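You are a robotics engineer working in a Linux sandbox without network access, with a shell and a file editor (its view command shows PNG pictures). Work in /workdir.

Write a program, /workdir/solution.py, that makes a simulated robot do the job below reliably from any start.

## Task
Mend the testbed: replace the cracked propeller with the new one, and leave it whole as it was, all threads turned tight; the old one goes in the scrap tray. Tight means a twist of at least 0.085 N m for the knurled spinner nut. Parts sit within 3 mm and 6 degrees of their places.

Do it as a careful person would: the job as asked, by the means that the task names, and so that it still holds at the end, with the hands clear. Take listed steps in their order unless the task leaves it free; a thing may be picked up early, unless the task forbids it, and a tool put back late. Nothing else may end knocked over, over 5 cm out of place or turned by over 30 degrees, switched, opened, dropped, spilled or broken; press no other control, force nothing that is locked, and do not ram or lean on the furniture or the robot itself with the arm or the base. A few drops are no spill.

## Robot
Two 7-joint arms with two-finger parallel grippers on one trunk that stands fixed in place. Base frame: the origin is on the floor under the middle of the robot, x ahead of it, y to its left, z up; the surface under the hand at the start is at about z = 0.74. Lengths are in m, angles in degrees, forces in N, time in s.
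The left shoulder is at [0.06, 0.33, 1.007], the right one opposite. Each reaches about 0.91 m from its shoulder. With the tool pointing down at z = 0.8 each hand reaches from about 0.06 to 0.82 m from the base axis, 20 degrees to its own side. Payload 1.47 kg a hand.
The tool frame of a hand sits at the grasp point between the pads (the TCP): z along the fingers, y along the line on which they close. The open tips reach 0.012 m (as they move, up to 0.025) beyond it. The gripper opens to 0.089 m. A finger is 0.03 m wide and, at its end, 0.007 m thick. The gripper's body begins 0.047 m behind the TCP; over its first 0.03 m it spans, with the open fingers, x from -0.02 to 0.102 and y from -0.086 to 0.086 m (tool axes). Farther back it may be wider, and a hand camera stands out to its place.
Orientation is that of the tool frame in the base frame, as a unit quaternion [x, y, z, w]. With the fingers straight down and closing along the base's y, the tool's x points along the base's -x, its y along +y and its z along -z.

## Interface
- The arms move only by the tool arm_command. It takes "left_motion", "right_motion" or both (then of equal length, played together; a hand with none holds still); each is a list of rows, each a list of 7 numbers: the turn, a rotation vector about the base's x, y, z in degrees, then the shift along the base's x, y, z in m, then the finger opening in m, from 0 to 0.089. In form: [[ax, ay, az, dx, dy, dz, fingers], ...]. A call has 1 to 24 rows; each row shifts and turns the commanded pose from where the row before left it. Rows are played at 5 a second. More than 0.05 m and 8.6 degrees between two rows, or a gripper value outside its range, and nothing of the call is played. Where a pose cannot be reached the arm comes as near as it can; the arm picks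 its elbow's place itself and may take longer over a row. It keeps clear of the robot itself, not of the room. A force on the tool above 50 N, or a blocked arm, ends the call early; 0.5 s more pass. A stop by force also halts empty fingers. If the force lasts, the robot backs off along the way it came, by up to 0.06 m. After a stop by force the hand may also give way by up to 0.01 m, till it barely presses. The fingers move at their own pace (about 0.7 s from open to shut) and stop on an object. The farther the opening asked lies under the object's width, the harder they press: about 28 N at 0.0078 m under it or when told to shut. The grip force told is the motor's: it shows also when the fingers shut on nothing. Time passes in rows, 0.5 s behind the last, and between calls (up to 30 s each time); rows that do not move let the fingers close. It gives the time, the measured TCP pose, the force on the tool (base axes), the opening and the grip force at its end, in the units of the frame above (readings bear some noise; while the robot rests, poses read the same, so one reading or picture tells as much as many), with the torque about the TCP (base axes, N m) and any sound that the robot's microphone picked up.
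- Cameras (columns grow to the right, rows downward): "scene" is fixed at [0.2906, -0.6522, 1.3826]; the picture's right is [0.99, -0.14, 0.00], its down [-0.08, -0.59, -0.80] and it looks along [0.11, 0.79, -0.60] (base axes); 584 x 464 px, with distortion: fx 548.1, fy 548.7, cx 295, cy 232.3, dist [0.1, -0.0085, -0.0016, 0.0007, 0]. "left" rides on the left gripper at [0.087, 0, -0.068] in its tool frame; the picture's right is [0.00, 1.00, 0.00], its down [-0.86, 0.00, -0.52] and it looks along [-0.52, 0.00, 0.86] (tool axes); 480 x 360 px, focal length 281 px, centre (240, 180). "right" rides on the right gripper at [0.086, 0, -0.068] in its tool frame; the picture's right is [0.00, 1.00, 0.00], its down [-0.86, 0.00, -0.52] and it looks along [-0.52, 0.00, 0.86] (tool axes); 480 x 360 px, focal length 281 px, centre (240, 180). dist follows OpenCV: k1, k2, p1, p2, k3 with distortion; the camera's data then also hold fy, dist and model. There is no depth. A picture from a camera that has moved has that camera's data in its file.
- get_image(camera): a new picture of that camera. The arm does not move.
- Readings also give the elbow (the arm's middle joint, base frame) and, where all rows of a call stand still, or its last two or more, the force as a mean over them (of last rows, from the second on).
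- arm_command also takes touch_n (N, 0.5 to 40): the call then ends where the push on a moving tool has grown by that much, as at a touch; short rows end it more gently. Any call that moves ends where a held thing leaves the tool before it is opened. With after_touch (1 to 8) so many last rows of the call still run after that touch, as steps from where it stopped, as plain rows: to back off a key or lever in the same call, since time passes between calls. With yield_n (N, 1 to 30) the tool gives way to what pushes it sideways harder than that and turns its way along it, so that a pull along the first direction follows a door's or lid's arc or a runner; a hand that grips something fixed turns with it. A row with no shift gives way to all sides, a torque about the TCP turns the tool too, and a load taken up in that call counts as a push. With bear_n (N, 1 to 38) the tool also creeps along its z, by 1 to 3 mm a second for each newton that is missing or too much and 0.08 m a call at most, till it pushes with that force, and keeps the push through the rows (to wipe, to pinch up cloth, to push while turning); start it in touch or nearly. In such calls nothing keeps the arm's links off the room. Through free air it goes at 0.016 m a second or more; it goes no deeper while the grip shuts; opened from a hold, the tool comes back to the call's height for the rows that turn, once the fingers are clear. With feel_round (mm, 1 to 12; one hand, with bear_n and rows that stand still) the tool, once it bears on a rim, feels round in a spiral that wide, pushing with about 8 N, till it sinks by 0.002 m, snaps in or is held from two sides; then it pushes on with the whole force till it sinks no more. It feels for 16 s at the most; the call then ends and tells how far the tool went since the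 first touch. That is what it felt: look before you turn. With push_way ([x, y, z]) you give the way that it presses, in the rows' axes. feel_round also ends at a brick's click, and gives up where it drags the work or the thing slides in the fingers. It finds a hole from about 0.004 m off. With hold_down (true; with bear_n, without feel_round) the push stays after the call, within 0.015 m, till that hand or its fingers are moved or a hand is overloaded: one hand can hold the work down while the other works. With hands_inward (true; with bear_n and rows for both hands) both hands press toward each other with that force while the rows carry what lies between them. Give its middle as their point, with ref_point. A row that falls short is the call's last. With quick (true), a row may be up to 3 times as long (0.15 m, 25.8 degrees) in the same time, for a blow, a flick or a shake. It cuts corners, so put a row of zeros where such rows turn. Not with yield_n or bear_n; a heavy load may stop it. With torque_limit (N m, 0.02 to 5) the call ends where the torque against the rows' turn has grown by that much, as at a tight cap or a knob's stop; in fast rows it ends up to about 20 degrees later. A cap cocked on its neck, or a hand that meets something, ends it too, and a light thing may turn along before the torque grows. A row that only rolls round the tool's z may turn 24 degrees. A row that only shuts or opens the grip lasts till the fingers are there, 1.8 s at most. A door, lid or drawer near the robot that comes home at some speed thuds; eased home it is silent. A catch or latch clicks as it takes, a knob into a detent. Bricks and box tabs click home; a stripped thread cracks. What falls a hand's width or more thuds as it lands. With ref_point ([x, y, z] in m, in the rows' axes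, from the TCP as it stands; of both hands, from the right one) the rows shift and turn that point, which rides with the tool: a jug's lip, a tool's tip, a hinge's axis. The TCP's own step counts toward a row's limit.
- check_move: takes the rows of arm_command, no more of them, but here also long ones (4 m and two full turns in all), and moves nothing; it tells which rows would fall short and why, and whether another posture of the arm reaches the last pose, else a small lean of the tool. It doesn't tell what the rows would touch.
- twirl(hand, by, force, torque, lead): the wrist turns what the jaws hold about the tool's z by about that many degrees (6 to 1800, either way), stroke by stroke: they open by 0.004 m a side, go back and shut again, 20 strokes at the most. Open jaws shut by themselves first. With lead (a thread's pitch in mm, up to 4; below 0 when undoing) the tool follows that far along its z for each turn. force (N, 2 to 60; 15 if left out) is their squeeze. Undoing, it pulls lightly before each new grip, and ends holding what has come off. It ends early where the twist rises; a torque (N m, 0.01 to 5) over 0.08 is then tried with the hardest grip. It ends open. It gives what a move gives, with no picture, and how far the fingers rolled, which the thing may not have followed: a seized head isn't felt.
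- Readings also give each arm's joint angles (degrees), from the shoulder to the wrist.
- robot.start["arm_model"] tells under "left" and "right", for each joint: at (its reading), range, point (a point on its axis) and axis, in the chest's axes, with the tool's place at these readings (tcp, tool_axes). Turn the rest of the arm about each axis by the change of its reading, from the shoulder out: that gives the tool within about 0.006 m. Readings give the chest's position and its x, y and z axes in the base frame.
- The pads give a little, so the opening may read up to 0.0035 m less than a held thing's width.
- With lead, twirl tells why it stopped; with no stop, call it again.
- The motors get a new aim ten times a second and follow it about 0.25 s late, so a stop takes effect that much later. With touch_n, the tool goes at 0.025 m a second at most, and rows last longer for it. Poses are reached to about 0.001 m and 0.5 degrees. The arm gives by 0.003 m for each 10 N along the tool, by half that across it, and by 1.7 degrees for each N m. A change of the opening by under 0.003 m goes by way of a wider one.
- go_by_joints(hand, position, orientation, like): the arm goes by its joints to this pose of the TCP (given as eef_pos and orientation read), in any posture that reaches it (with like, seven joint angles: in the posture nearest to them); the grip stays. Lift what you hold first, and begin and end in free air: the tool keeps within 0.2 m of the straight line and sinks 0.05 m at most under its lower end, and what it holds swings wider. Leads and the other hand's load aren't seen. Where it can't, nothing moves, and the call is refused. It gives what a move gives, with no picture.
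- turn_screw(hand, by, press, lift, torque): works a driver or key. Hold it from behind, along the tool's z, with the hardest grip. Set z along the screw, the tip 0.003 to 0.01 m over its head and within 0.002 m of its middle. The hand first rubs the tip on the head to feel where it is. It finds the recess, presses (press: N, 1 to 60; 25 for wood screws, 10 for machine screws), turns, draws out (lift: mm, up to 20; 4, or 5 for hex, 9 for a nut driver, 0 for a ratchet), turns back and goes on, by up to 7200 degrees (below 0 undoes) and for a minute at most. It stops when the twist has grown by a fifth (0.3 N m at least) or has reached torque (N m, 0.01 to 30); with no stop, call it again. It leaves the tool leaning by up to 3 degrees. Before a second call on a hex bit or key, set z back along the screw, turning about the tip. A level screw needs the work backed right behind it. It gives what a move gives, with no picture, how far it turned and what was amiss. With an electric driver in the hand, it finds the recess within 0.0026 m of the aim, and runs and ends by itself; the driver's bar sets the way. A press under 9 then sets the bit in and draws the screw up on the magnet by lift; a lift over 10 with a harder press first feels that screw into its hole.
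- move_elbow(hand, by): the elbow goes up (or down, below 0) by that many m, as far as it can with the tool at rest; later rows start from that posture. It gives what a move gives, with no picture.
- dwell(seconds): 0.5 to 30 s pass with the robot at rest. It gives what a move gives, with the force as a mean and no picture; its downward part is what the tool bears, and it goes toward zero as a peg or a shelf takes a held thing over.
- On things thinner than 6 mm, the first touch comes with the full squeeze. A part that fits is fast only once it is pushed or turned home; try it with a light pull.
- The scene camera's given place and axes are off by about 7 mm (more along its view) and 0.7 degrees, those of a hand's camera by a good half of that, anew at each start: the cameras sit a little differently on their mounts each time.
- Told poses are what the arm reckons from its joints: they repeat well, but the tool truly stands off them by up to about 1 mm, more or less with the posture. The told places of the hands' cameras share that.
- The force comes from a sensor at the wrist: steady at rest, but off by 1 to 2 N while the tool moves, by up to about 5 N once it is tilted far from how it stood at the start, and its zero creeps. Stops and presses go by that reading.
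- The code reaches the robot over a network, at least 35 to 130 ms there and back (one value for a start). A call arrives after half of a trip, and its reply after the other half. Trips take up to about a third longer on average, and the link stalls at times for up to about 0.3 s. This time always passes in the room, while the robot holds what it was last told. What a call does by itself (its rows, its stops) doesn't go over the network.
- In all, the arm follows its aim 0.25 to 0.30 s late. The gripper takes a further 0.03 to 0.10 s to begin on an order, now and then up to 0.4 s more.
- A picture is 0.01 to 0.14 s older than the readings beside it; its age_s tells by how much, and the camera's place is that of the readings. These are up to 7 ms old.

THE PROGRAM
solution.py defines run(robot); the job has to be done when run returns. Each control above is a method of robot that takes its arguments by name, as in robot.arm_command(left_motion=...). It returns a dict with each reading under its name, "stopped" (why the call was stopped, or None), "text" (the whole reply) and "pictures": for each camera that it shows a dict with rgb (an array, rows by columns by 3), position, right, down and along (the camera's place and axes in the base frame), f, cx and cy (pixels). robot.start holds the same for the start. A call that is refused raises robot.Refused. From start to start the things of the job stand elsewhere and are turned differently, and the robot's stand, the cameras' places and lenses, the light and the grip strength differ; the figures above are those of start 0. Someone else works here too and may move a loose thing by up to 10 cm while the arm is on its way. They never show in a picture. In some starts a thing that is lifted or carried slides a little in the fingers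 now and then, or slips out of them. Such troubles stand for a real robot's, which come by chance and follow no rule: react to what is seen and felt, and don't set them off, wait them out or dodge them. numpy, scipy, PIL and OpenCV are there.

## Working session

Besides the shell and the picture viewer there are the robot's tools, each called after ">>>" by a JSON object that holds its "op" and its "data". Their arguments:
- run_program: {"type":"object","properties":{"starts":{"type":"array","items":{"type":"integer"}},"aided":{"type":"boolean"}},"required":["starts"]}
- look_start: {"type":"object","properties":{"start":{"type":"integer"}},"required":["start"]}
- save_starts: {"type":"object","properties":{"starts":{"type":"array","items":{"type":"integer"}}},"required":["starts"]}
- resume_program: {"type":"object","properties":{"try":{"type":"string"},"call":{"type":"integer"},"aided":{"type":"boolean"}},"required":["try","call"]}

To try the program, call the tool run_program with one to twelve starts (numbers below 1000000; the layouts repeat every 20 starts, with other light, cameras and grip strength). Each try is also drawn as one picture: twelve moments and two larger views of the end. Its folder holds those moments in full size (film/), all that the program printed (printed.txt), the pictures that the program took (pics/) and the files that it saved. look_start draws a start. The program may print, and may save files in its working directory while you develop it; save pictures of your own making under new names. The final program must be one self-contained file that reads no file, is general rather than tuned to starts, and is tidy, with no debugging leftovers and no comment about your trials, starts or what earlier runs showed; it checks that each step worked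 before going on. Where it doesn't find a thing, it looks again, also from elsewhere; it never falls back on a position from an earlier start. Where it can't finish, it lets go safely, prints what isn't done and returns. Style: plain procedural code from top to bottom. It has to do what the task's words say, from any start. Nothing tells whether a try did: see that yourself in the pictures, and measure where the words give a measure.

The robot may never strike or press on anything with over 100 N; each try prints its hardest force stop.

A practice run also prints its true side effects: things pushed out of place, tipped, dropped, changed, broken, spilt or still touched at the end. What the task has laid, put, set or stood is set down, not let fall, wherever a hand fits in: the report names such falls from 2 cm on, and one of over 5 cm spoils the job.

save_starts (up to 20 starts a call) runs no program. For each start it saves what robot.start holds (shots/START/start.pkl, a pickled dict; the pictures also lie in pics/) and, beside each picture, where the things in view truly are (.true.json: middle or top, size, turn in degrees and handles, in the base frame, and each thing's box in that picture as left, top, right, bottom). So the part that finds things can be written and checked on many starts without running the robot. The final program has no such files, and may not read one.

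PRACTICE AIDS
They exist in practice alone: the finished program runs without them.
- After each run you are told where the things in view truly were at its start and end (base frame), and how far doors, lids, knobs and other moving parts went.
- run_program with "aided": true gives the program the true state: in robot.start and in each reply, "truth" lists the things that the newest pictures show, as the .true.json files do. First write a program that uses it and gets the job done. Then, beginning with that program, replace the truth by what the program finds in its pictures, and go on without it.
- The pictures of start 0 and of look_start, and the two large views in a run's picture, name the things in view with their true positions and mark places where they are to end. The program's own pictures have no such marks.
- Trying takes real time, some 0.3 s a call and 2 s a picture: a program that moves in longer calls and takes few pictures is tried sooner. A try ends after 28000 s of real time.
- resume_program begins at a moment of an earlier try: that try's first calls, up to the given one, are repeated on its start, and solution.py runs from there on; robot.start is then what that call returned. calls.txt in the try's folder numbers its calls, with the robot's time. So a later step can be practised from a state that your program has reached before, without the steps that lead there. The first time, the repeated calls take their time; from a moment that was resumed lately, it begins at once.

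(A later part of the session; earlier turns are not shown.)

```bash
cd /workdir; ls; ls dev runs; cat dev/see.py
```

```text
dev
pics
runs
shots
solution.py
start0
dev:
aided.py
base.py
cal0.pkl
cal1.pkl
core.py
dv.py
dw.py
fit_fingers.py
fit_guard.py
fit_rest.py
mont.py
mount.pkl
see.py
t_cal.py
t_find.py
t_hand.py
tw.py

runs:
002_start0
003_start0
004_start0
005_start0
006_start0
007_start0
008_start0
009_start0
010_start0
011_start0
012_start0
013_start0
014_start0
015_start0
016_start1
016_start3
017_start3
018_start1
018_start12
018_start18
018_start3
018_start7
018_start8
"""Replace the cracked propeller of the motor testbed.

The left hand handles guard, nut and washer, the right hand the propellers. Things are found in the
hand cameras by laying their known outlines on the edges of a picture. Poses are 4 x 4 matrices in
the base frame, lengths are in m and angles in degrees; a part's origin is the middle of its foot.
"""
from types import SimpleNamespace

import cv2
import numpy as np
from numpy.linalg import inv, norm
from scipy.ndimage import gaussian_filter1d
from scipy.optimize import least_squares
from scipy.spatial.transform import Rotation


class Mishap(Exception):
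    """A step did not work."""


# ---------------------------------------------------------------- geometry

def nudge(step):
    """The pose given by a shift and a rotation vector."""
    pose = np.eye(4)
    pose[:3, :3] = cv2.Rodrigues(np.radians(np.array(step[3:6], float)))[0]
    pose[:3, 3] = step[:3]
    return pose


def frame(x=0.0, y=0.0, z=0.0, yaw=0.0):
    return nudge([x, y, z, 0, 0, yaw])


def difference(start, goal):
    """Shift and rotation vector, in the outer frame's axes, that lead from one pose to another."""
    turn = Rotation.from_matrix(goal[:3, :3] @ start[:3, :3].T)
    return goal[:3, 3] - start[:3, 3], turn.as_rotvec(degrees=True)


def apply(pose, points):
    return points @ pose[:3, :3].T + pose[:3, 3]


def heading(pose):
    return np.degrees(np.arctan2(pose[1, 0], pose[0, 0]))


def tilt(pose):
    return np.degrees(np.arccos(np.clip(pose[2, 2], -1, 1)))


def apart(one, other):
    return norm(one[:2, 3] - other[:2, 3])


def wrap(angle, period):
    return (angle + period / 2) % period - period / 2


def at_height(pose, z):
    return frame(z=z - pose[2, 3]) @ pose


def ring(radius, z, x=0.0, y=0.0):
    turn = np.linspace(0, 2 * np.pi, 41)
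    return np.c_[x + radius * np.cos(turn), y + radius * np.sin(turn), np.full(41, z)]


def turned(*profile):
    return np.vstack([ring(radius, z) for radius, z in profile])


def slab(length, width, radius, *levels):
    return np.vstack([ring(radius, z, i * (length / 2 - radius), j * (width / 2 - radius))
                      for z in levels for i in (-1, 1) for j in (-1, 1)])


# ---------------------------------------------------------------- the things
# A shape is a convex body with the colour weights that are higher inside it, or a wire with None.

def tint(hue):
    return np.cos(np.radians(hue - np.array([0, 120, 240])))


def propeller(name, hue):
    blade = np.array([[9, 5.1, 7.4], [18, 7.7, 8], [30, 10.4, 8.4], [45, 9.8, 7.7], [60, 7.9, 7], [70, 5, 6.6],
                      [75.9, 1.6, 5.6], [75.9, -1.5, 5.4], [70, -4.2, 4.4], [60, -5.3, 4.2], [45, -6.1, 3],
                      [30, -6.3, 1.7], [9, -3.5, 2.1]]) / 1000
    return SimpleNamespace(name=name, hue=hue, shapes=[(blade, tint(hue)), (blade * [-1, -1, 1], tint(hue))],
                           level=0.005, period=180, width=0.0144, opening=0.032, grip=0.0265, home=0.802)


TABLE, PLATE_TOP, TRAY_FLOOR, BLOCK_TOP, PIN_TOP, SHAFT_TOP = 0.74, 0.75, 0.744, 0.752, 0.803, 0.826
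WIRE_RADIUS = 0.0012
PALE = np.ones(3) / 3
DOWN = np.diag([-1.0, 1, -1, 1])

FINGERS = [(np.array([(x, side * y, z) for x in (-0.015, 0.015) for y in (0.0463, 0.052) for z in (0, 0.0101)]
                     + [(x, side * 0.044, z) for x in (-0.0135, 0.0135) for z in (-0.02, 0.0095)]), -PALE)
           for side in (-1, 1)]
WIRES = ([ring(0.043, 0.0605), ring(0.07, 0.0605), ring(0.092, 0.042), ring(0.092, 0.022)]
         + [apply(frame(yaw=yaw), np.array([[0.02, 0, 0.0607], [0.081, 0, 0.0607], [0.094, 0, 0.045]]))
            for yaw in range(0, 360, 45)]
         + [ring(0.0052, 0.0017, x, y) for x in (-0.063, 0.063) for y in (-0.063, 0.063)])
KNOB = turned((0.012, 0.0646), (0.012, 0.0794), (0.0112, 0.0813), (0.0093, 0.0821))

PLATE = SimpleNamespace(name="testbed", hue=-141, level=0.01, period=90,
                        shapes=[(slab(0.1888, 0.1888, 0.01, 0.0011, 0.01), tint(-141) - PALE / 2)])
TRAY = SimpleNamespace(name="scrap tray", hue=0, level=0.02, period=180, shapes=[
    (np.vstack([slab(0.185, 0.08, 0.0085, 0), slab(0.19, 0.085, 0.0085, 0.0218)]), tint(0))])
GUARD = SimpleNamespace(name="guard", hue=18, shapes=[(KNOB, tint(18))] + [(wire, None) for wire in WIRES],
                        level=0.073, period=0, width=0.024, opening=0.05, grip=0.089, home=0.792)
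NUT = SimpleNamespace(name="nut", hue=-97, level=0.009, period=0, width=0.0175, opening=0.034, grip=0.0275,
                      home=0.819, shapes=[(turned((0.0087, 0.0008), (0.0088, 0.011), (0.0073, 0.016),
                                                  (0.0052, 0.019), (0.0019, 0.0226)), tint(-97))])
WASHER = SimpleNamespace(name="washer", hue=None, level=0.0082, period=0, width=0.018, opening=0.032, grip=0.027,
                         home=0.811, shapes=[(ring(0.009, 0.0082), PALE), (ring(0.0027, 0.0082), -PALE)])
OLD = propeller("cracked propeller", 47)
NEW = propeller("new propeller", 125)


# ---------------------------------------------------------------- pictures

def balance(rgb):
    """Colours as multiples of the table's, which is the commonest pale colour."""
    some = rgb[::3, ::3].reshape(-1, 3) + 1.0
    cast = np.log(some[:, [0, 2]] / some[:, [1]])
    count, reds, blues = np.histogram2d(*cast.T, 50, [[-0.4, 0.6], [-0.7, 0.3]], weights=some.min(1) ** 2)
    i, j = np.unravel_index(cv2.GaussianBlur(count, (0, 0), 1).argmax(), count.shape)
    table = norm(cast - [reds[i] + 0.01, blues[j] + 0.01], axis=1) < 0.08
    return (rgb / np.percentile(some[table], 75, axis=0)).astype(np.float32)


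def make_view(picture, correction):
    told = np.eye(4)
    told[:3, :3] = Rotation.from_matrix(np.array([picture[k] for k in ("right", "down", "along")]).T).as_matrix()
    told[:3, 3] = picture["position"]
    return SimpleNamespace(rgb=balance(picture["rgb"]), told=told, camera=told @ correction, f=picture["f"],
                           centre=np.array([picture["cx"], picture["cy"]]) - 0.5)


def pixels(view, points):
    """Where points, given in the camera's frame, lie in the picture."""
    return points[..., :2] / np.maximum(points[..., 2:], 0.01) * view.f + view.centre


def plan(view, around, z, span, cell):
    """The picture laid onto a level square: the cells' places and colours, black where out of view."""
    offsets = np.arange(-span, span, cell)
    x, y = np.meshgrid(around[0, 3] + offsets, around[1, 3] + offsets)
    places = np.dstack([x, y, np.full_like(x, z)])
    grid = pixels(view, apply(inv(view.camera), places)).clip(-9, 9999).astype(np.float32)
    return places, cv2.remap(view.rgb, grid, None, cv2.INTER_LINEAR)


def chroma(rgb):
    """Hue and saturation."""
    colour = rgb @ tint(0) + 1j * (rgb @ tint(90))
    return np.angle(colour, deg=True), np.abs(colour) / (rgb.max(-1) + 0.05)


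def contour(view, shapes, pose):
    """Points on the outlines and wires, their normals in the picture and their colour weights."""
    points, normals, weights = [], [], []
    for corners, weight in shapes:
        flat = pixels(view, apply(pose, corners))
        if weight is not None:
            order = cv2.convexHull(flat.astype(np.float32), returnPoints=False)[:, 0]
            order = np.r_[order, order[0]]
            corners, flat = corners[order], flat[order]
        sides = np.diff(flat, axis=0)
        run = np.r_[0, np.cumsum(norm(sides, axis=1))]
        marks = np.linspace(0, run[-1], int(np.clip(run[-1] / 3, 16, 150)), endpoint=False) + 0.3
        index = np.clip(np.searchsorted(run, marks) - 1, 0, len(sides) - 1)
        points.append(np.column_stack([np.interp(marks, run, column) for column in corners.T]))
        normals.append(sides[index, ::-1] * [1, -1] / np.diff(run)[index, None].clip(1e-9))
        weights.append(np.tile(np.zeros(3) if weight is None else weight, (len(marks), 1)))
    return np.vstack(points), np.vstack(normals), np.vstack(weights)


def match(view, shapes, pose, reach):
    """For each contour point the clearest edge or wire within reach (pixels), and how clear it is (0 to 1)."""
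    points, normals, weights = contour(view, shapes, pose)
    depth, flat = apply(pose, points)[:, 2:], pixels(view, apply(pose, points))
    along = np.arange(-reach - 8, reach + 8.1, 0.5)
    grid = (flat[:, None] + along[:, None] * normals[:, None]).clip(-9, 9999).astype(np.float32)
    profile = cv2.remap(view.rgb, grid, None, cv2.INTER_LINEAR, borderMode=cv2.BORDER_REPLICATE)
    slope = gaussian_filter1d(profile, 1.6, axis=1, order=1)
    rows, middle = np.arange(len(flat))[:, None], np.flatnonzero(np.abs(along) <= reach + 0.5)
    half = np.rint(2 * WIRE_RADIUS * view.f / depth.clip(0.06)).astype(int).clip(3, 12)
    change = norm(slope, axis=2)
    wire = np.minimum(change[rows, middle - half], change[rows, middle + half])
    edge = -np.einsum("ntc,nc->nt", slope[:, middle], weights)
    response = np.where(weights.any(1)[:, None], edge, wire)
    best = response[:, 1:-1].argmax(1)
    before, peak, after = response[rows, best[:, None] + np.arange(3)].T
    best = best + np.clip((after - before) / np.maximum(4 * peak - 2 * before - 2 * after, 1e-9), -0.5, 0.5)
    in_view = (np.abs(flat - view.centre) < view.centre - 3).all(1)
    return points, normals, flat, best / 2 - reach, np.clip(40 * peak - 0.2, 0, 1) * in_view


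def solve(terms, spread, reaches):
    """The parameters, of the given prior spread, that lay each (view, shapes, placing) on its edges."""
    free = np.diag(spread)[:, np.array(spread) > 0]
    scaled = np.zeros(free.shape[1])
    for reach in reaches:
        matches = [match(view, shapes, placing(free @ scaled), reach) for view, shapes, placing in terms]

        def misses(trial):
            costs = [trial]
            for (view, _, placing), (points, normals, flat, offset, clear) in zip(terms, matches):
                moved = pixels(view, apply(placing(free @ trial), points)) - flat
                miss = ((moved * normals).sum(1) - offset) * 4 / reach
                costs.append(np.sign(miss) * np.sqrt(clear * np.log1p(miss ** 2)))
            return np.concatenate(costs)

        scaled = least_squares(misses, scaled, max_nfev=8).x
    return free @ scaled


def agreement(view, shapes, pose):
    """The share of the contour that lies on a clear edge or wire."""
    *_, offset, clear = match(view, shapes, inv(view.camera) @ pose, 3)
    return np.mean(clear * np.exp(-(offset / 1.5) ** 2))


def fit(view, shapes, guesses, spread, reaches=(8, 4, 2, 2)):
    """Refine each guess within the spread (in the part's axes); the best pose and its agreement."""
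    poses = []
    for guess in guesses:
        seen = inv(view.camera) @ guess
        poses.append(guess @ nudge(solve([(view, shapes, lambda step: seen @ nudge(step))], spread, reaches)))
    shares = [agreement(view, shapes, pose) for pose in poses]
    return poses[np.argmax(shares)], max(shares)


def spot(view, part, around, z, span):
    """Rough poses of the likeliest patches, by colour and footprint, for a part whose foot is at z."""
    bodies = [corners for corners, weight in part.shapes if weight is not None]
    size = max(norm(corners[:, :2], axis=1).max() for corners in bodies)
    cell = 0.002 if size > 0.05 else 0.001
    places, rgb = plan(view, around, z + part.level, span + size, cell)
    hue, saturation = chroma(rgb)
    half = int(size / cell) + 6
    scores, yaws = [], range(0, max(part.period, 1), 5)
    for yaw in yaws:
        prints = np.zeros((len(bodies), 2 * half + 1, 2 * half + 1), np.float32)
        for canvas, corners in zip(prints, bodies):
            outline = np.rint(apply(frame(yaw=yaw), corners)[:, :2] / cell * (0.85 if size < 0.05 else 1)) + half
            cv2.fillConvexPoly(canvas, cv2.convexHull(outline.astype(np.int32)), 1)
        if part.hue is None:
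            face, hole = prints[0] - cv2.dilate(prints[1], np.ones((3, 3))), prints[1]
            pale = np.log(rgb.min(2) + 0.1)
            mean, square, centre = (cv2.filter2D(image, -1, kernel / kernel.sum())
                                    for image, kernel in ((pale, face), (pale ** 2, face), (pale, hole)))
            scores.append(mean - centre - 2 * np.sqrt(np.abs(square - mean ** 2)) + 0.3)
        else:
            body = prints.max(0)
            rim = cv2.dilate(body, np.ones((11, 11))) - cv2.dilate(body, np.ones((5, 5)))
            coloured = (np.abs(wrap(hue - part.hue, 360)) < 13) & (saturation > 0.2)
            scores.append(cv2.filter2D(coloured.astype(np.float32), -1, body / body.sum() - rim / rim.sum()))
    best = np.max(scores, 0)
    rows, columns = np.nonzero((best == cv2.dilate(best, np.ones((half, half)))) & (best > 0.25))
    return [frame(*places[i, j, :2], z, yaws[np.argmax([score[i, j] for score in scores])])
            for i, j in sorted(zip(rows, columns), key=lambda cell: -best[cell])[:4]]
```

```bash
cd /workdir; cat dev/base.py dev/aided.py; cat dev/t_cal.py dev/t_find.py dev/t_hand.py dev/tw.py
```

```text
import pickle
import numpy as np
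import cv2
from scipy.spatial.transform import Rotation as Rot

DOWN = Rot.from_quat([0, 1, 0, 0])
S = {}
import builtins
def print(*a):
    with open('out.txt', 'a') as f: builtins.print(*a, file=f)

def note(r):
    S['r'] = r
    return r

def pose(hand):
    r = S['r']
    return np.array(r[hand + '_eef_pos']), Rot.from_quat(r[hand + '_orientation'])

def ori(yaw=0, pitch=0):
    return Rot.from_euler('z', yaw, degrees=True) * Rot.from_euler('y', -pitch, degrees=True) * DOWN

AIM = {}
def sync(hand):
    AIM[hand] = pose(hand)

def goto(robot, hand, pos, R=None, grip=None, step=0.04, turn=8.0, **kw):
    if hand not in AIM: sync(hand)
    p, Q = AIM[hand]
    if grip is not None:
        S[hand] = grip
    g = S.get(hand, 0.089)
    R = Q if R is None else R
    d = np.array(pos) - p
    rv = (R * Q.inv()).as_rotvec(degrees=True)
    sign = 1 if hand == 'left' else -1
    j7 = S['r'][hand + '_joint angles'][6] + sign * rv[2]
    if abs(j7 + 30) > 180:
        a = rv[2] - sign * 360 * np.sign(j7 + 30)
        k = int(np.ceil(abs(a) / 20))
        note(robot.arm_command(**{hand + '_motion': [[0, 0, float(a / k), 0, 0, 0, g]] * k}))
        Q = Rot.from_euler('z', a, degrees=True) * Q
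        rv = (R * Q.inv()).as_rotvec(degrees=True)
    n = max(1, int(np.ceil(max(np.linalg.norm(d) / step, np.linalg.norm(rv) / turn))))
    rows = [[*map(float, rv / n), *map(float, d / n), g]] * n
    while rows:
        r = note(robot.arm_command(**{hand + '_motion': rows[:24]}, **kw))
        rows = rows[24:]
        if r['stopped']:
            if 'touch_n' not in kw: raise RuntimeError(r['stopped'])
            m = pose(hand)[0]
            AIM[hand] = (p + d * ((m - p) @ d) / (d @ d), R)
            return r
    AIM[hand] = (np.array(pos, float), R)
    m, M = pose(hand)
    if np.linalg.norm(m - pos) > 0.004 or (M * R.inv()).magnitude() > 0.04:
        raise RuntimeError('short ' + r['text'])
    return r

def V(x, y, z): return np.array([x, y, z], float)

def snap(robot, cam, name):
    r = robot.get_image(camera=cam)
    p = dict(r['pictures'][cam])
    for k in S['r']:
        if k.startswith(('left_', 'right_')):
            p[k] = S['r'][k]
    pickle.dump(p, open(name + '.pkl', 'wb'))
    cv2.imwrite(name + '.png', p['rgb'][..., ::-1])
    return p

def look_from(robot, hand, target, dist, yaw, pitch):
    R = ori(yaw, pitch)
    cam = np.array(target) - dist * R.apply([-0.517, 0, 0.856])
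    return goto(robot, hand, cam - R.apply([0.087, 0, -0.068]), R)

def truth(r, name):
    for t in r['truth']:
        if t['name'] == name:
            return t

def show(tag, hand, r=None):
    r = r or S['r']
    extra = [l for l in r['text'].split('\n') if not l.startswith(('left_', 'right_', 'chest', 'clock', 'left joints', 'right joints'))]
    print(tag, 't', r['clock'], r[hand + '_eef_pos'], 'F', r[hand + '_ft_force'], 'T', r[hand + '_ft_torque'], 'w', r[hand + '_grip_width'], r[hand + '_grasp_force'], [e.replace('the force on the tool changed by as much as was asked; the commanded pose now lies on the row\'s line, as far along as the tool got','touch') for e in extra])

def grip(robot, hand, g):
    S[hand] = g
    return note(robot.arm_command(**{hand + '_motion': [[0, 0, 0, 0, 0, 0, g]]}))

def tr(*names):
    for n in names:
        t = truth(S['r'], n)
        print('    ', n, t and (t['centre'], t['yaw'], t['tilt']))

def trn(robot, cam, *names):
    T = robot.get_image(camera=cam)['truth']
    print('     ', [(t['name'], t.get('centre'), t.get('yaw'), t.get('tilt')) for t in T if any(n in t['name'] for n in names)])

LOG = []
class Rec:
    def __init__(self, robot): self.robot = robot; self.start = robot.start; self.Refused = robot.Refused
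    def __getattr__(self, name):
        def call(**kw):
            r = getattr(self.robot, name)(**kw)
            LOG.append((name, kw, {k: v for k, v in r.items() if k != 'pictures'}, S.get('tag')))
            S['truth'] = {**S.get('truth', {}), **{t['name']: t for t in r.get('truth', [])}}
            return r
        return call

def T(name):
    t = S['truth'][name]
    return np.array(t['centre']), t['yaw']

def shot(robot, h, name):
    S['tag'] = name
    p = snap(robot, h, name)
    p['truth'] = S['truth']
    pickle.dump(p, open(name + '.pkl', 'wb'))

def at(p, z): return V(p[0], p[1], z)

def check(h, name, tag):
    p, R = pose(h)
    t = S['truth'][name]
    rel = R.inv().apply(np.array(t['centre']) - p) * 1000
    yaw = (R * DOWN.inv()).as_euler('zyx', degrees=True)[0]
    print(tag, S['r']['clock'], np.round(rel, 1), 'yaw', round((t['yaw'] - yaw + 90) % 180 - 90, 1), 'tilt', t['tilt'], 'w', S['r'][h + '_grip_width'], S['r'][h + '_grasp_force'])

def lower(robot, h, p, z0, z1, R=None):
    goto(robot, h, at(p, z0), R)
    goto(robot, h, at(p, z1), touch_n=3, step=0.0015)

def feel(robot, h):
    note(robot.arm_command(**{h + '_motion': [[0, 0, 0, 0, 0, 0, S[h]]] * 2}, bear_n=5, feel_round=4))
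    show('  feel', h)
    sync(h)

def pick(robot, h, name, tag, z, opening, yaw=0, squeeze=0.0):
    for k in range(3):
        p, a = T(name)
        R = ori(a if yaw is None else yaw, 0)
        goto(robot, h, at(p, max(z + 0.06, 0.87)), R, opening)
        shot(robot, h, tag + '_above')
        q, a = T(name)
        if np.linalg.norm(q - p) > 0.003:
            print('MOVED', name, p, q)
            continue
        goto(robot, h, at(p, z + 0.03))
        shot(robot, h, tag + '_near')
        q, a = T(name)
        if np.linalg.norm(q - p) > 0.003:
            print('MOVED late', name, p, q)
            goto(robot, h, at(p, 0.9))
            continue
        break
    goto(robot, h, at(p, z))
    shot(robot, h, tag + '_open')
    grip(robot, h, squeeze)
    shot(robot, h, tag + '_held')
    check(h, name, tag + ' held')
    return p

def job(robot):
    note(robot.start)
    S['truth'] = {t['name']: t for t in robot.start['truth']}
    c = at(T('wire guard')[0], 0)
    L, Rt = 'left', 'right'
    goto(robot, Rt, V(0.36, -0.2, 1.08), ori(0, 0))
    shot(robot, Rt, 'r_survey')
    goto(robot, Rt, V(0.33, -0.36, 1.05), ori(0, 0))
    goto(robot, L, c + V(-0.03, 0.2, 1.0), ori(0, 0))
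    shot(robot, L, 'l_survey')
    goto(robot, L, c + V(-0.08, 0.2, 0.85))
    shot(robot, L, 'l_fing89')
    grip(robot, L, 0.03)
    shot(robot, L, 'l_fing30')
    goto(robot, L, c + V(-0.03, 0.2, 0.96))
    pick(robot, L, 'wire guard', 'guard', 0.881, 0.05)
    goto(robot, L, c + V(0, 0, 0.90), step=0.005)
    goto(robot, L, c + V(0, 0, 0.95))
    shot(robot, L, 'guard_up'); check(L, 'wire guard', 'up')
    lower(robot, L, c + V(-0.04, 0.205, 0), 0.95, 0.949)
    lower(robot, L, c + V(-0.04, 0.205, 0), 0.84, 0.82)
    check(L, 'wire guard', 'down')
    grip(robot, L, 0.05)
    goto(robot, L, c + V(-0.04, 0.205, 0.92))
    pick(robot, L, 'knurled spinner nut', 'nut', 0.8465, 0.035, 0, 0.009)
    for k in range(6):
        r = note(robot.twirl(hand=L, by=-1800, force=20, lead=-0.8))
        show('tw', L)
        if r['stopped'] and 'come off' in r['stopped']: break
    sync(L)
    goto(robot, L, c + V(0, 0, 0.875), step=0.005)
    goto(robot, L, c + V(0, 0, 0.875), ori(0, 0))
    shot(robot, L, 'nut_up'); check(L, 'knurled spinner nut', 'up')
    n = c + V(-0.135, 0.04, 0)
    goto(robot, L, at(n, 0.875))
    lower(robot, L, n, 0.778, 0.755)
    check(L, 'knurled spinner nut', 'down')
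    grip(robot, L, 0.03)
    goto(robot, L, at(n, 0.875))
    pick(robot, L, 'thick washer', 'washer', 0.8378, 0.03, 0, 0.009)
    goto(robot, L, c + V(0, 0, 0.868), step=0.005)
    shot(robot, L, 'washer_up'); check(L, 'thick washer', 'up')
    n = c + V(-0.052, 0, 0)
    goto(robot, L, at(n, 0.868))
    lower(robot, L, n, 0.786, 0.765)
    check(L, 'thick washer', 'down')
    grip(robot, L, 0.03)
    goto(robot, L, at(n, 0.90))
    goto(robot, L, V(0.33, 0.38, 1.05))

    p, a = T('scrap tray')
    goto(robot, Rt, at(p, 0.97), ori(-90, 0))
    shot(robot, Rt, 'r_tray')
    goto(robot, Rt, at(p, 0.97), grip=0.03)
    pick(robot, Rt, 'cracked propeller', 'old', 0.8285, 0.032, -90, 0.004)
    goto(robot, Rt, c + V(0, 0, 0.87), step=0.005)
    shot(robot, Rt, 'old_up'); check(Rt, 'cracked propeller', 'up')
    for k in range(3):
        p, a = T('scrap tray')
        a = (a + 180) % 180 - 180
        goto(robot, Rt, at(p, 0.87), ori(a, 0))
        shot(robot, Rt, 'old_over')
        if np.linalg.norm(T('scrap tray')[0] - p) < 0.004: break
        print('MOVED tray')
    lower(robot, Rt, p, 0.78, 0.76)
    check(Rt, 'cracked propeller', 'down')
    grip(robot, Rt, 0.03)
    goto(robot, Rt, at(p, 0.9))
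    shot(robot, Rt, 'old_laid')
    p = pick(robot, Rt, 'new propeller', 'new', 0.7785, 0.035, None, 0.004)
    goto(robot, Rt, at(p, 0.79), step=0.004)
    goto(robot, Rt, at(p, 0.87))
    shot(robot, Rt, 'new_up'); check(Rt, 'new propeller', 'up')
    goto(robot, Rt, c + V(0, 0, 0.87), ori(-90, 0))
    goto(robot, Rt, c + V(0, 0, 0.858))
    shot(robot, Rt, 'new_over'); check(Rt, 'new propeller', 'over')
    p, a = T('new propeller')
    goto(robot, Rt, at(AIM[Rt][0] + c - p, 0.858), ori(-180 - a, 0))
    lower(robot, Rt, AIM[Rt][0], 0.857, 0.82)
    if pose(Rt)[0][2] > 0.832: feel(robot, Rt)
    check(Rt, 'new propeller', 'seated')
    grip(robot, Rt, 0.03)
    goto(robot, Rt, c + V(0, 0, 0.87))
    shot(robot, Rt, 'new_on')
    goto(robot, Rt, V(0.33, -0.36, 1.05), ori(0, 0))

    p = pick(robot, L, 'thick washer', 'washer2', 0.7772, 0.03, 0, 0.009)
    goto(robot, L, at(p, 0.865))
    goto(robot, L, c + V(0, 0, 0.86))
    shot(robot, L, 'washer_over'); check(L, 'thick washer', 'over')
    lower(robot, L, AIM[L][0] + c - T('thick washer')[0], 0.858, 0.83)
    if pose(L)[0][2] > 0.841: feel(robot, L)
    grip(robot, L, 0.03)
    goto(robot, L, c + V(0, 0, 0.87))
    shot(robot, L, 'washer_on')
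    p = pick(robot, L, 'knurled spinner nut', 'nut2', 0.7675, 0.03, 0, 0.009)
    goto(robot, L, at(p, 0.865))
    goto(robot, L, c + V(0, 0, 0.86))
    shot(robot, L, 'nut_over'); check(L, 'knurled spinner nut', 'over')
    lower(robot, L, AIM[L][0] + c - T('knurled spinner nut')[0], 0.858, 0.84)
    show('nut touch', L)
    feel(robot, L)
    for k in range(5):
        r = note(robot.twirl(hand=L, by=1800, force=20, lead=0.8, torque=0.15))
        show('tw', L)
        if r['stopped']: break
    sync(L)
    goto(robot, L, c + V(0, 0, 0.88), grip=0.03)
    goto(robot, L, c + V(0, 0, 0.88), ori(0, 0))
    shot(robot, L, 'nut_on')
    goto(robot, L, c + V(0, 0, 0.92))
    p = pick(robot, L, 'wire guard', 'guard2', 0.829, 0.05)
    goto(robot, L, at(p, 0.95))
    goto(robot, L, c + V(0, 0, 0.95))
    goto(robot, L, c + V(0, 0, 0.90))
    shot(robot, L, 'guard_over'); check(L, 'wire guard', 'over')
    p, a = T('wire guard')
    lower(robot, L, AIM[L][0] + c - p, 0.898, 0.872, ori(-90 - a, 0))
    if pose(L)[0][2] > 0.884: feel(robot, L)
    grip(robot, L, 0.05)
    goto(robot, L, c + V(0, 0, 0.94))
    shot(robot, L, 'guard_on')
    goto(robot, L, V(0.33, 0.38, 1.05), ori(0, 0))

def run(robot):
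    robot = Rec(robot)
    try:
        job(robot)
    except RuntimeError as e:
        print('FAILED', S.get('tag'), [l for l in str(e).split('\n') if not l.startswith(('left_', 'right_', 'chest'))])
        for k in range(3):
            robot.dwell(seconds=1)
        shot(robot, 'left', 'fail_l'); shot(robot, 'right', 'fail_r')
    pickle.dump(LOG, open('log.pkl', 'wb'))
from tw import *
def calibrate(views,plate_views,mount,bed,part):
    terms=[(v,FINGERS,lambda x:inv(mount@nudge(x[:6]))) for v in views]
    x=solve(terms,[.005,.005,.008,0,0,0],(20,20,12,6,3))
    first=nudge(x)
    bed,q=fit(SimpleNamespace(**{**vars(plate_views[0]),'camera':plate_views[0].told@first}),PLATE.shapes,[bed],[.01,.01,0,0,0,5],(12,8,4))
    terms=[(v,FINGERS,lambda x:inv(mount@first@nudge(x))) for v in views]
    terms+=[(v,PLATE.shapes,lambda x,v=v:inv(v.told@first@nudge(x))@bed@frame(x[6],x[7],x[8],x[9])) for v in plate_views]
    terms+=[(v,part.shapes,lambda x,v=v:inv(v.told@first@nudge(x))@bed@frame(x[6],x[7],x[8]+part.home-TABLE,x[9]+x[10]+90)) for v in plate_views]
    x=solve(terms,[.003]*3+[.4]*3+[.005,.005,.0003,2,1],(6,4,3,2,2))
    return first@nudge(x),bed@frame(*x[6:10])
ims=[]
for s in STARTS:
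    for h,fv,pv,tests,part in [('left',['l_survey','l_fing89'],['guard_above'],['guard_near','nut_near','washer_near','washer_over','nut_over','guard_over'],GUARD),('right',['r_survey','r_tray'],['old_above'],['old_near','new_over','new_on'],OLD)]:
        t=time.time()
        C,bed=calibrate([V(s,n) for n in fv],[V(s,n) for n in pv],MOUNT[s,h],axis(s)@frame(.005,-.004,0,2),part)
        d,r=difference(CAL[s,h],C); out=[]
        for n in tests:
            v=V(s,n); v.camera=v.told@C
            P,q=fit(v,PLATE.shapes,[bed],[.002,.002,.0002,0,0,.3],(4,2,2)); out.append(np.r_[err(P,axis(s),90)[:4],q])
            if s==18 and n in('nut_near','guard_over','old_near','washer_over'): ims.append(draw(v,PLATE.shapes,P))
        out=np.array(out)
        print(s,h,d*1000,r,'mean',out.mean(0),'max',abs(out).max(0)[:4],'minq',round(out[:,4].min(),2),round(time.time()-t,1))
grid(ims,2,'/tmp/m1.png')
from tw import *
def find(v,part,around,z,span):
    g=spot(v,part,around,z,span)
    if not g: return None,0
    if part is GUARD:
        g=[fit(v,part.shapes[:1],g,[.005,.005,0,0,0,0])[0]]
        g=[max((g[0]@frame(yaw=a) for a in np.arange(-45,45,1.)),key=lambda P:agreement(v,part.shapes,P))]
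    return fit(v,part.shapes,g,[.003,.003,0,0,0,3 if part.period or part is GUARD else 0],(6,3,2))
cases=[(GUARD,['l_survey','guard_above','guard_near','guard_open','guard_on'],.792),(GUARD,['guard2_above','guard2_near','guard2_open','nut2_above'],.74),
(NUT,['nut_above','nut_near','nut_open','nut_on'],.819),(NUT,['nut2_above','nut2_near','nut2_open','washer2_above','old_above'],.74),
(WASHER,['washer2_above','washer2_near','washer2_open','old_above'],.75),(WASHER,['washer_above','washer_near','washer_open','washer_on'],.811),
(OLD,['old_above','old_near','old_open','nut_near'],.802),(OLD,['old_laid'],.744),(NEW,['r_survey','r_tray','new_above','new_near','new_open'],.752),(NEW,['new_on','washer_on','nut_on','guard_on'],.802),
(TRAY,['r_survey','r_tray','old_over','old_laid'],.74)]
for part,names,z in cases:
    for n in names:
        out=[];t=time.time()
        for s in STARTS:
            v=V(s,n); T=true(v,part); P,q=find(v,part,T@frame(.03,.02),z,.15)
            if P is None: out.append('        --        '); continue
            e=err(P,T,part.period or (90 if part is GUARD else 0)); out.append('%4.1f %4.1f %4.1f %.2f'%(e[0],e[1],e[3],q))
        print('%6s %13s'%(part.name[:6],n),' |'.join(out),round((time.time()-t)/6,1))
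print('absent')
for part,names,z in [(GUARD,['nut_near','r_tray','new_above','washer_near'],.74),(NUT,['r_survey','r_tray','guard2_above','l_fing89'],.74),(WASHER,['nut_above','nut_near','nut2_above','nut2_near','r_survey','guard2_above'],.75),(NEW,['nut_above','l_survey'],.752),(OLD,['l_survey','guard2_above'],.74)]:
    for n in names:
        out=[]
        for s in STARTS:
            v=V(s,n); P,q=find(v,part,v.tool,z,.25); out.append('--' if P is None else '%.2f (%.2f %.2f)'%(q,*(P[:2,3]-axis(s)[:2,3])))
        print(part.name,n,out)
from tw import *
rng=np.random.default_rng(0)
def held(v,part,guess):
    pivot=frame(z=part.grip-.012)
    slides=[[0]*6]+[np.eye(6)[i]*k for i,size in ((0,.005),(2,.005),(4,5),(5,5)) for k in (-size,size) if i<4 or part.period or part is GUARD]
    R=np.eye(4); R[:3,:3]=(inv(guess)@v.tool@DOWN)[:3,:3]
    g=[guess@R@pivot@nudge(s)@inv(pivot)@inv(R) for s in slides]
    big=part.period or part is GUARD
    return fit(v,part.shapes,g,[.003,.001,.003,.5,3,3] if big else [.002,.0005,.002,0,0,0],(8,5,3,2))
ims=[]
for part,names in [(GUARD,['guard_open','guard_held','guard_up','guard_over']),(NUT,['nut_open','nut2_open','nut_held','nut_up','nut2_held','nut_over']),(WASHER,['washer_held','washer_up','washer_over']),(OLD,['old_up','old_over']),(NEW,['new_held','new_up','new_over'])]:
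    for n in names:
      for mode in (0,1):
        out=[];t=time.time()
        for s in STARTS:
            v=V(s,n); T=true(v,part)
            if part.period: 
                T=T@frame(yaw=0)
            else: T=frame(*T[:3,3],heading(v.tool@DOWN)+(wrap(heading(T)-heading(v.tool@DOWN),90) if part is GUARD else 0))
            sl=np.zeros(6)
            if mode:
                i=rng.choice([0,2,4,5] if part.period or part is GUARD else [0,2]); sl[i]=rng.choice([-1,1])*(.006 if i<3 else 7)
            pv=frame(z=part.grip-.012)
            P,q=held(v,part,T@pv@nudge(sl)@inv(pv))
            d=(inv(T)@P)[:3,3]*1000; e=err(P,T,part.period or (90 if part is GUARD else 0))
            out.append('%4.1f %4.1f %4.1f y%4.1f t%3.1f %.2f'%(*d,e[3],e[4],q))
            if s==7 and mode==0 and n in('guard_over','nut_over','washer_over','new_over'): ims.append(draw(v,part.shapes,P,gain=1.4))
        print('%12s %d'%(n,mode),'|'.join(out),round((time.time()-t)/6,1))
grid(ims,2,'/tmp/m1.png')
import sys,time; sys.path.insert(0,'/workdir/dev')
from dv import load,STARTS,show,grid,pickle,glob
from see import *
np.set_printoptions(suppress=True,linewidth=200,precision=2)
MOUNT=pickle.load(open('/workdir/dev/mount.pkl','rb')); CAL=pickle.load(open('/workdir/dev/cal1.pkl','rb'))
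def V(s,n,h=None,cal=True):
    p=load(s,n); h=h or ('right' if n.startswith(('r_','old','new')) else 'left')
    v=make_view(p,CAL[s,h] if cal else np.eye(4)); v.p=p; v.tool=v.told@inv(MOUNT[s,h]); return v
NAME={'guard':'wire guard','nut':'knurled spinner nut','washer':'thick washer'}
def true(v,part):
    if part is PLATE:
        return None
    t=v.p['truth'][NAME.get(part.name,part.name)]; c=t['centre']
    return frame(c[0],c[1],t['foot_top_z'][0],t['yaw'])
def axis(s):
    c=np.array(load(s,'r_survey')['truth']['wire guard']['centre'])*[1,1,0]
    c=np.round((c-[.013,0,0])/.05)*.05+[.013,0,0]
    return frame(c[0],c[1],TABLE)
def err(P,T,period):
    d,r=difference(T,P); return np.r_[d*1000,wrap(heading(P)-heading(T),period) if period else 0,tilt(P)]
def draw(v,shapes,pose,**kw):
    pts,n,flat,off,clear=match(v,shapes,inv(v.camera)@pose,2)
    return show(v.p,[((flat+n*off[:,None])[clear>.3],(0,255,255)),(flat,(0,0,255))],**kw)
```

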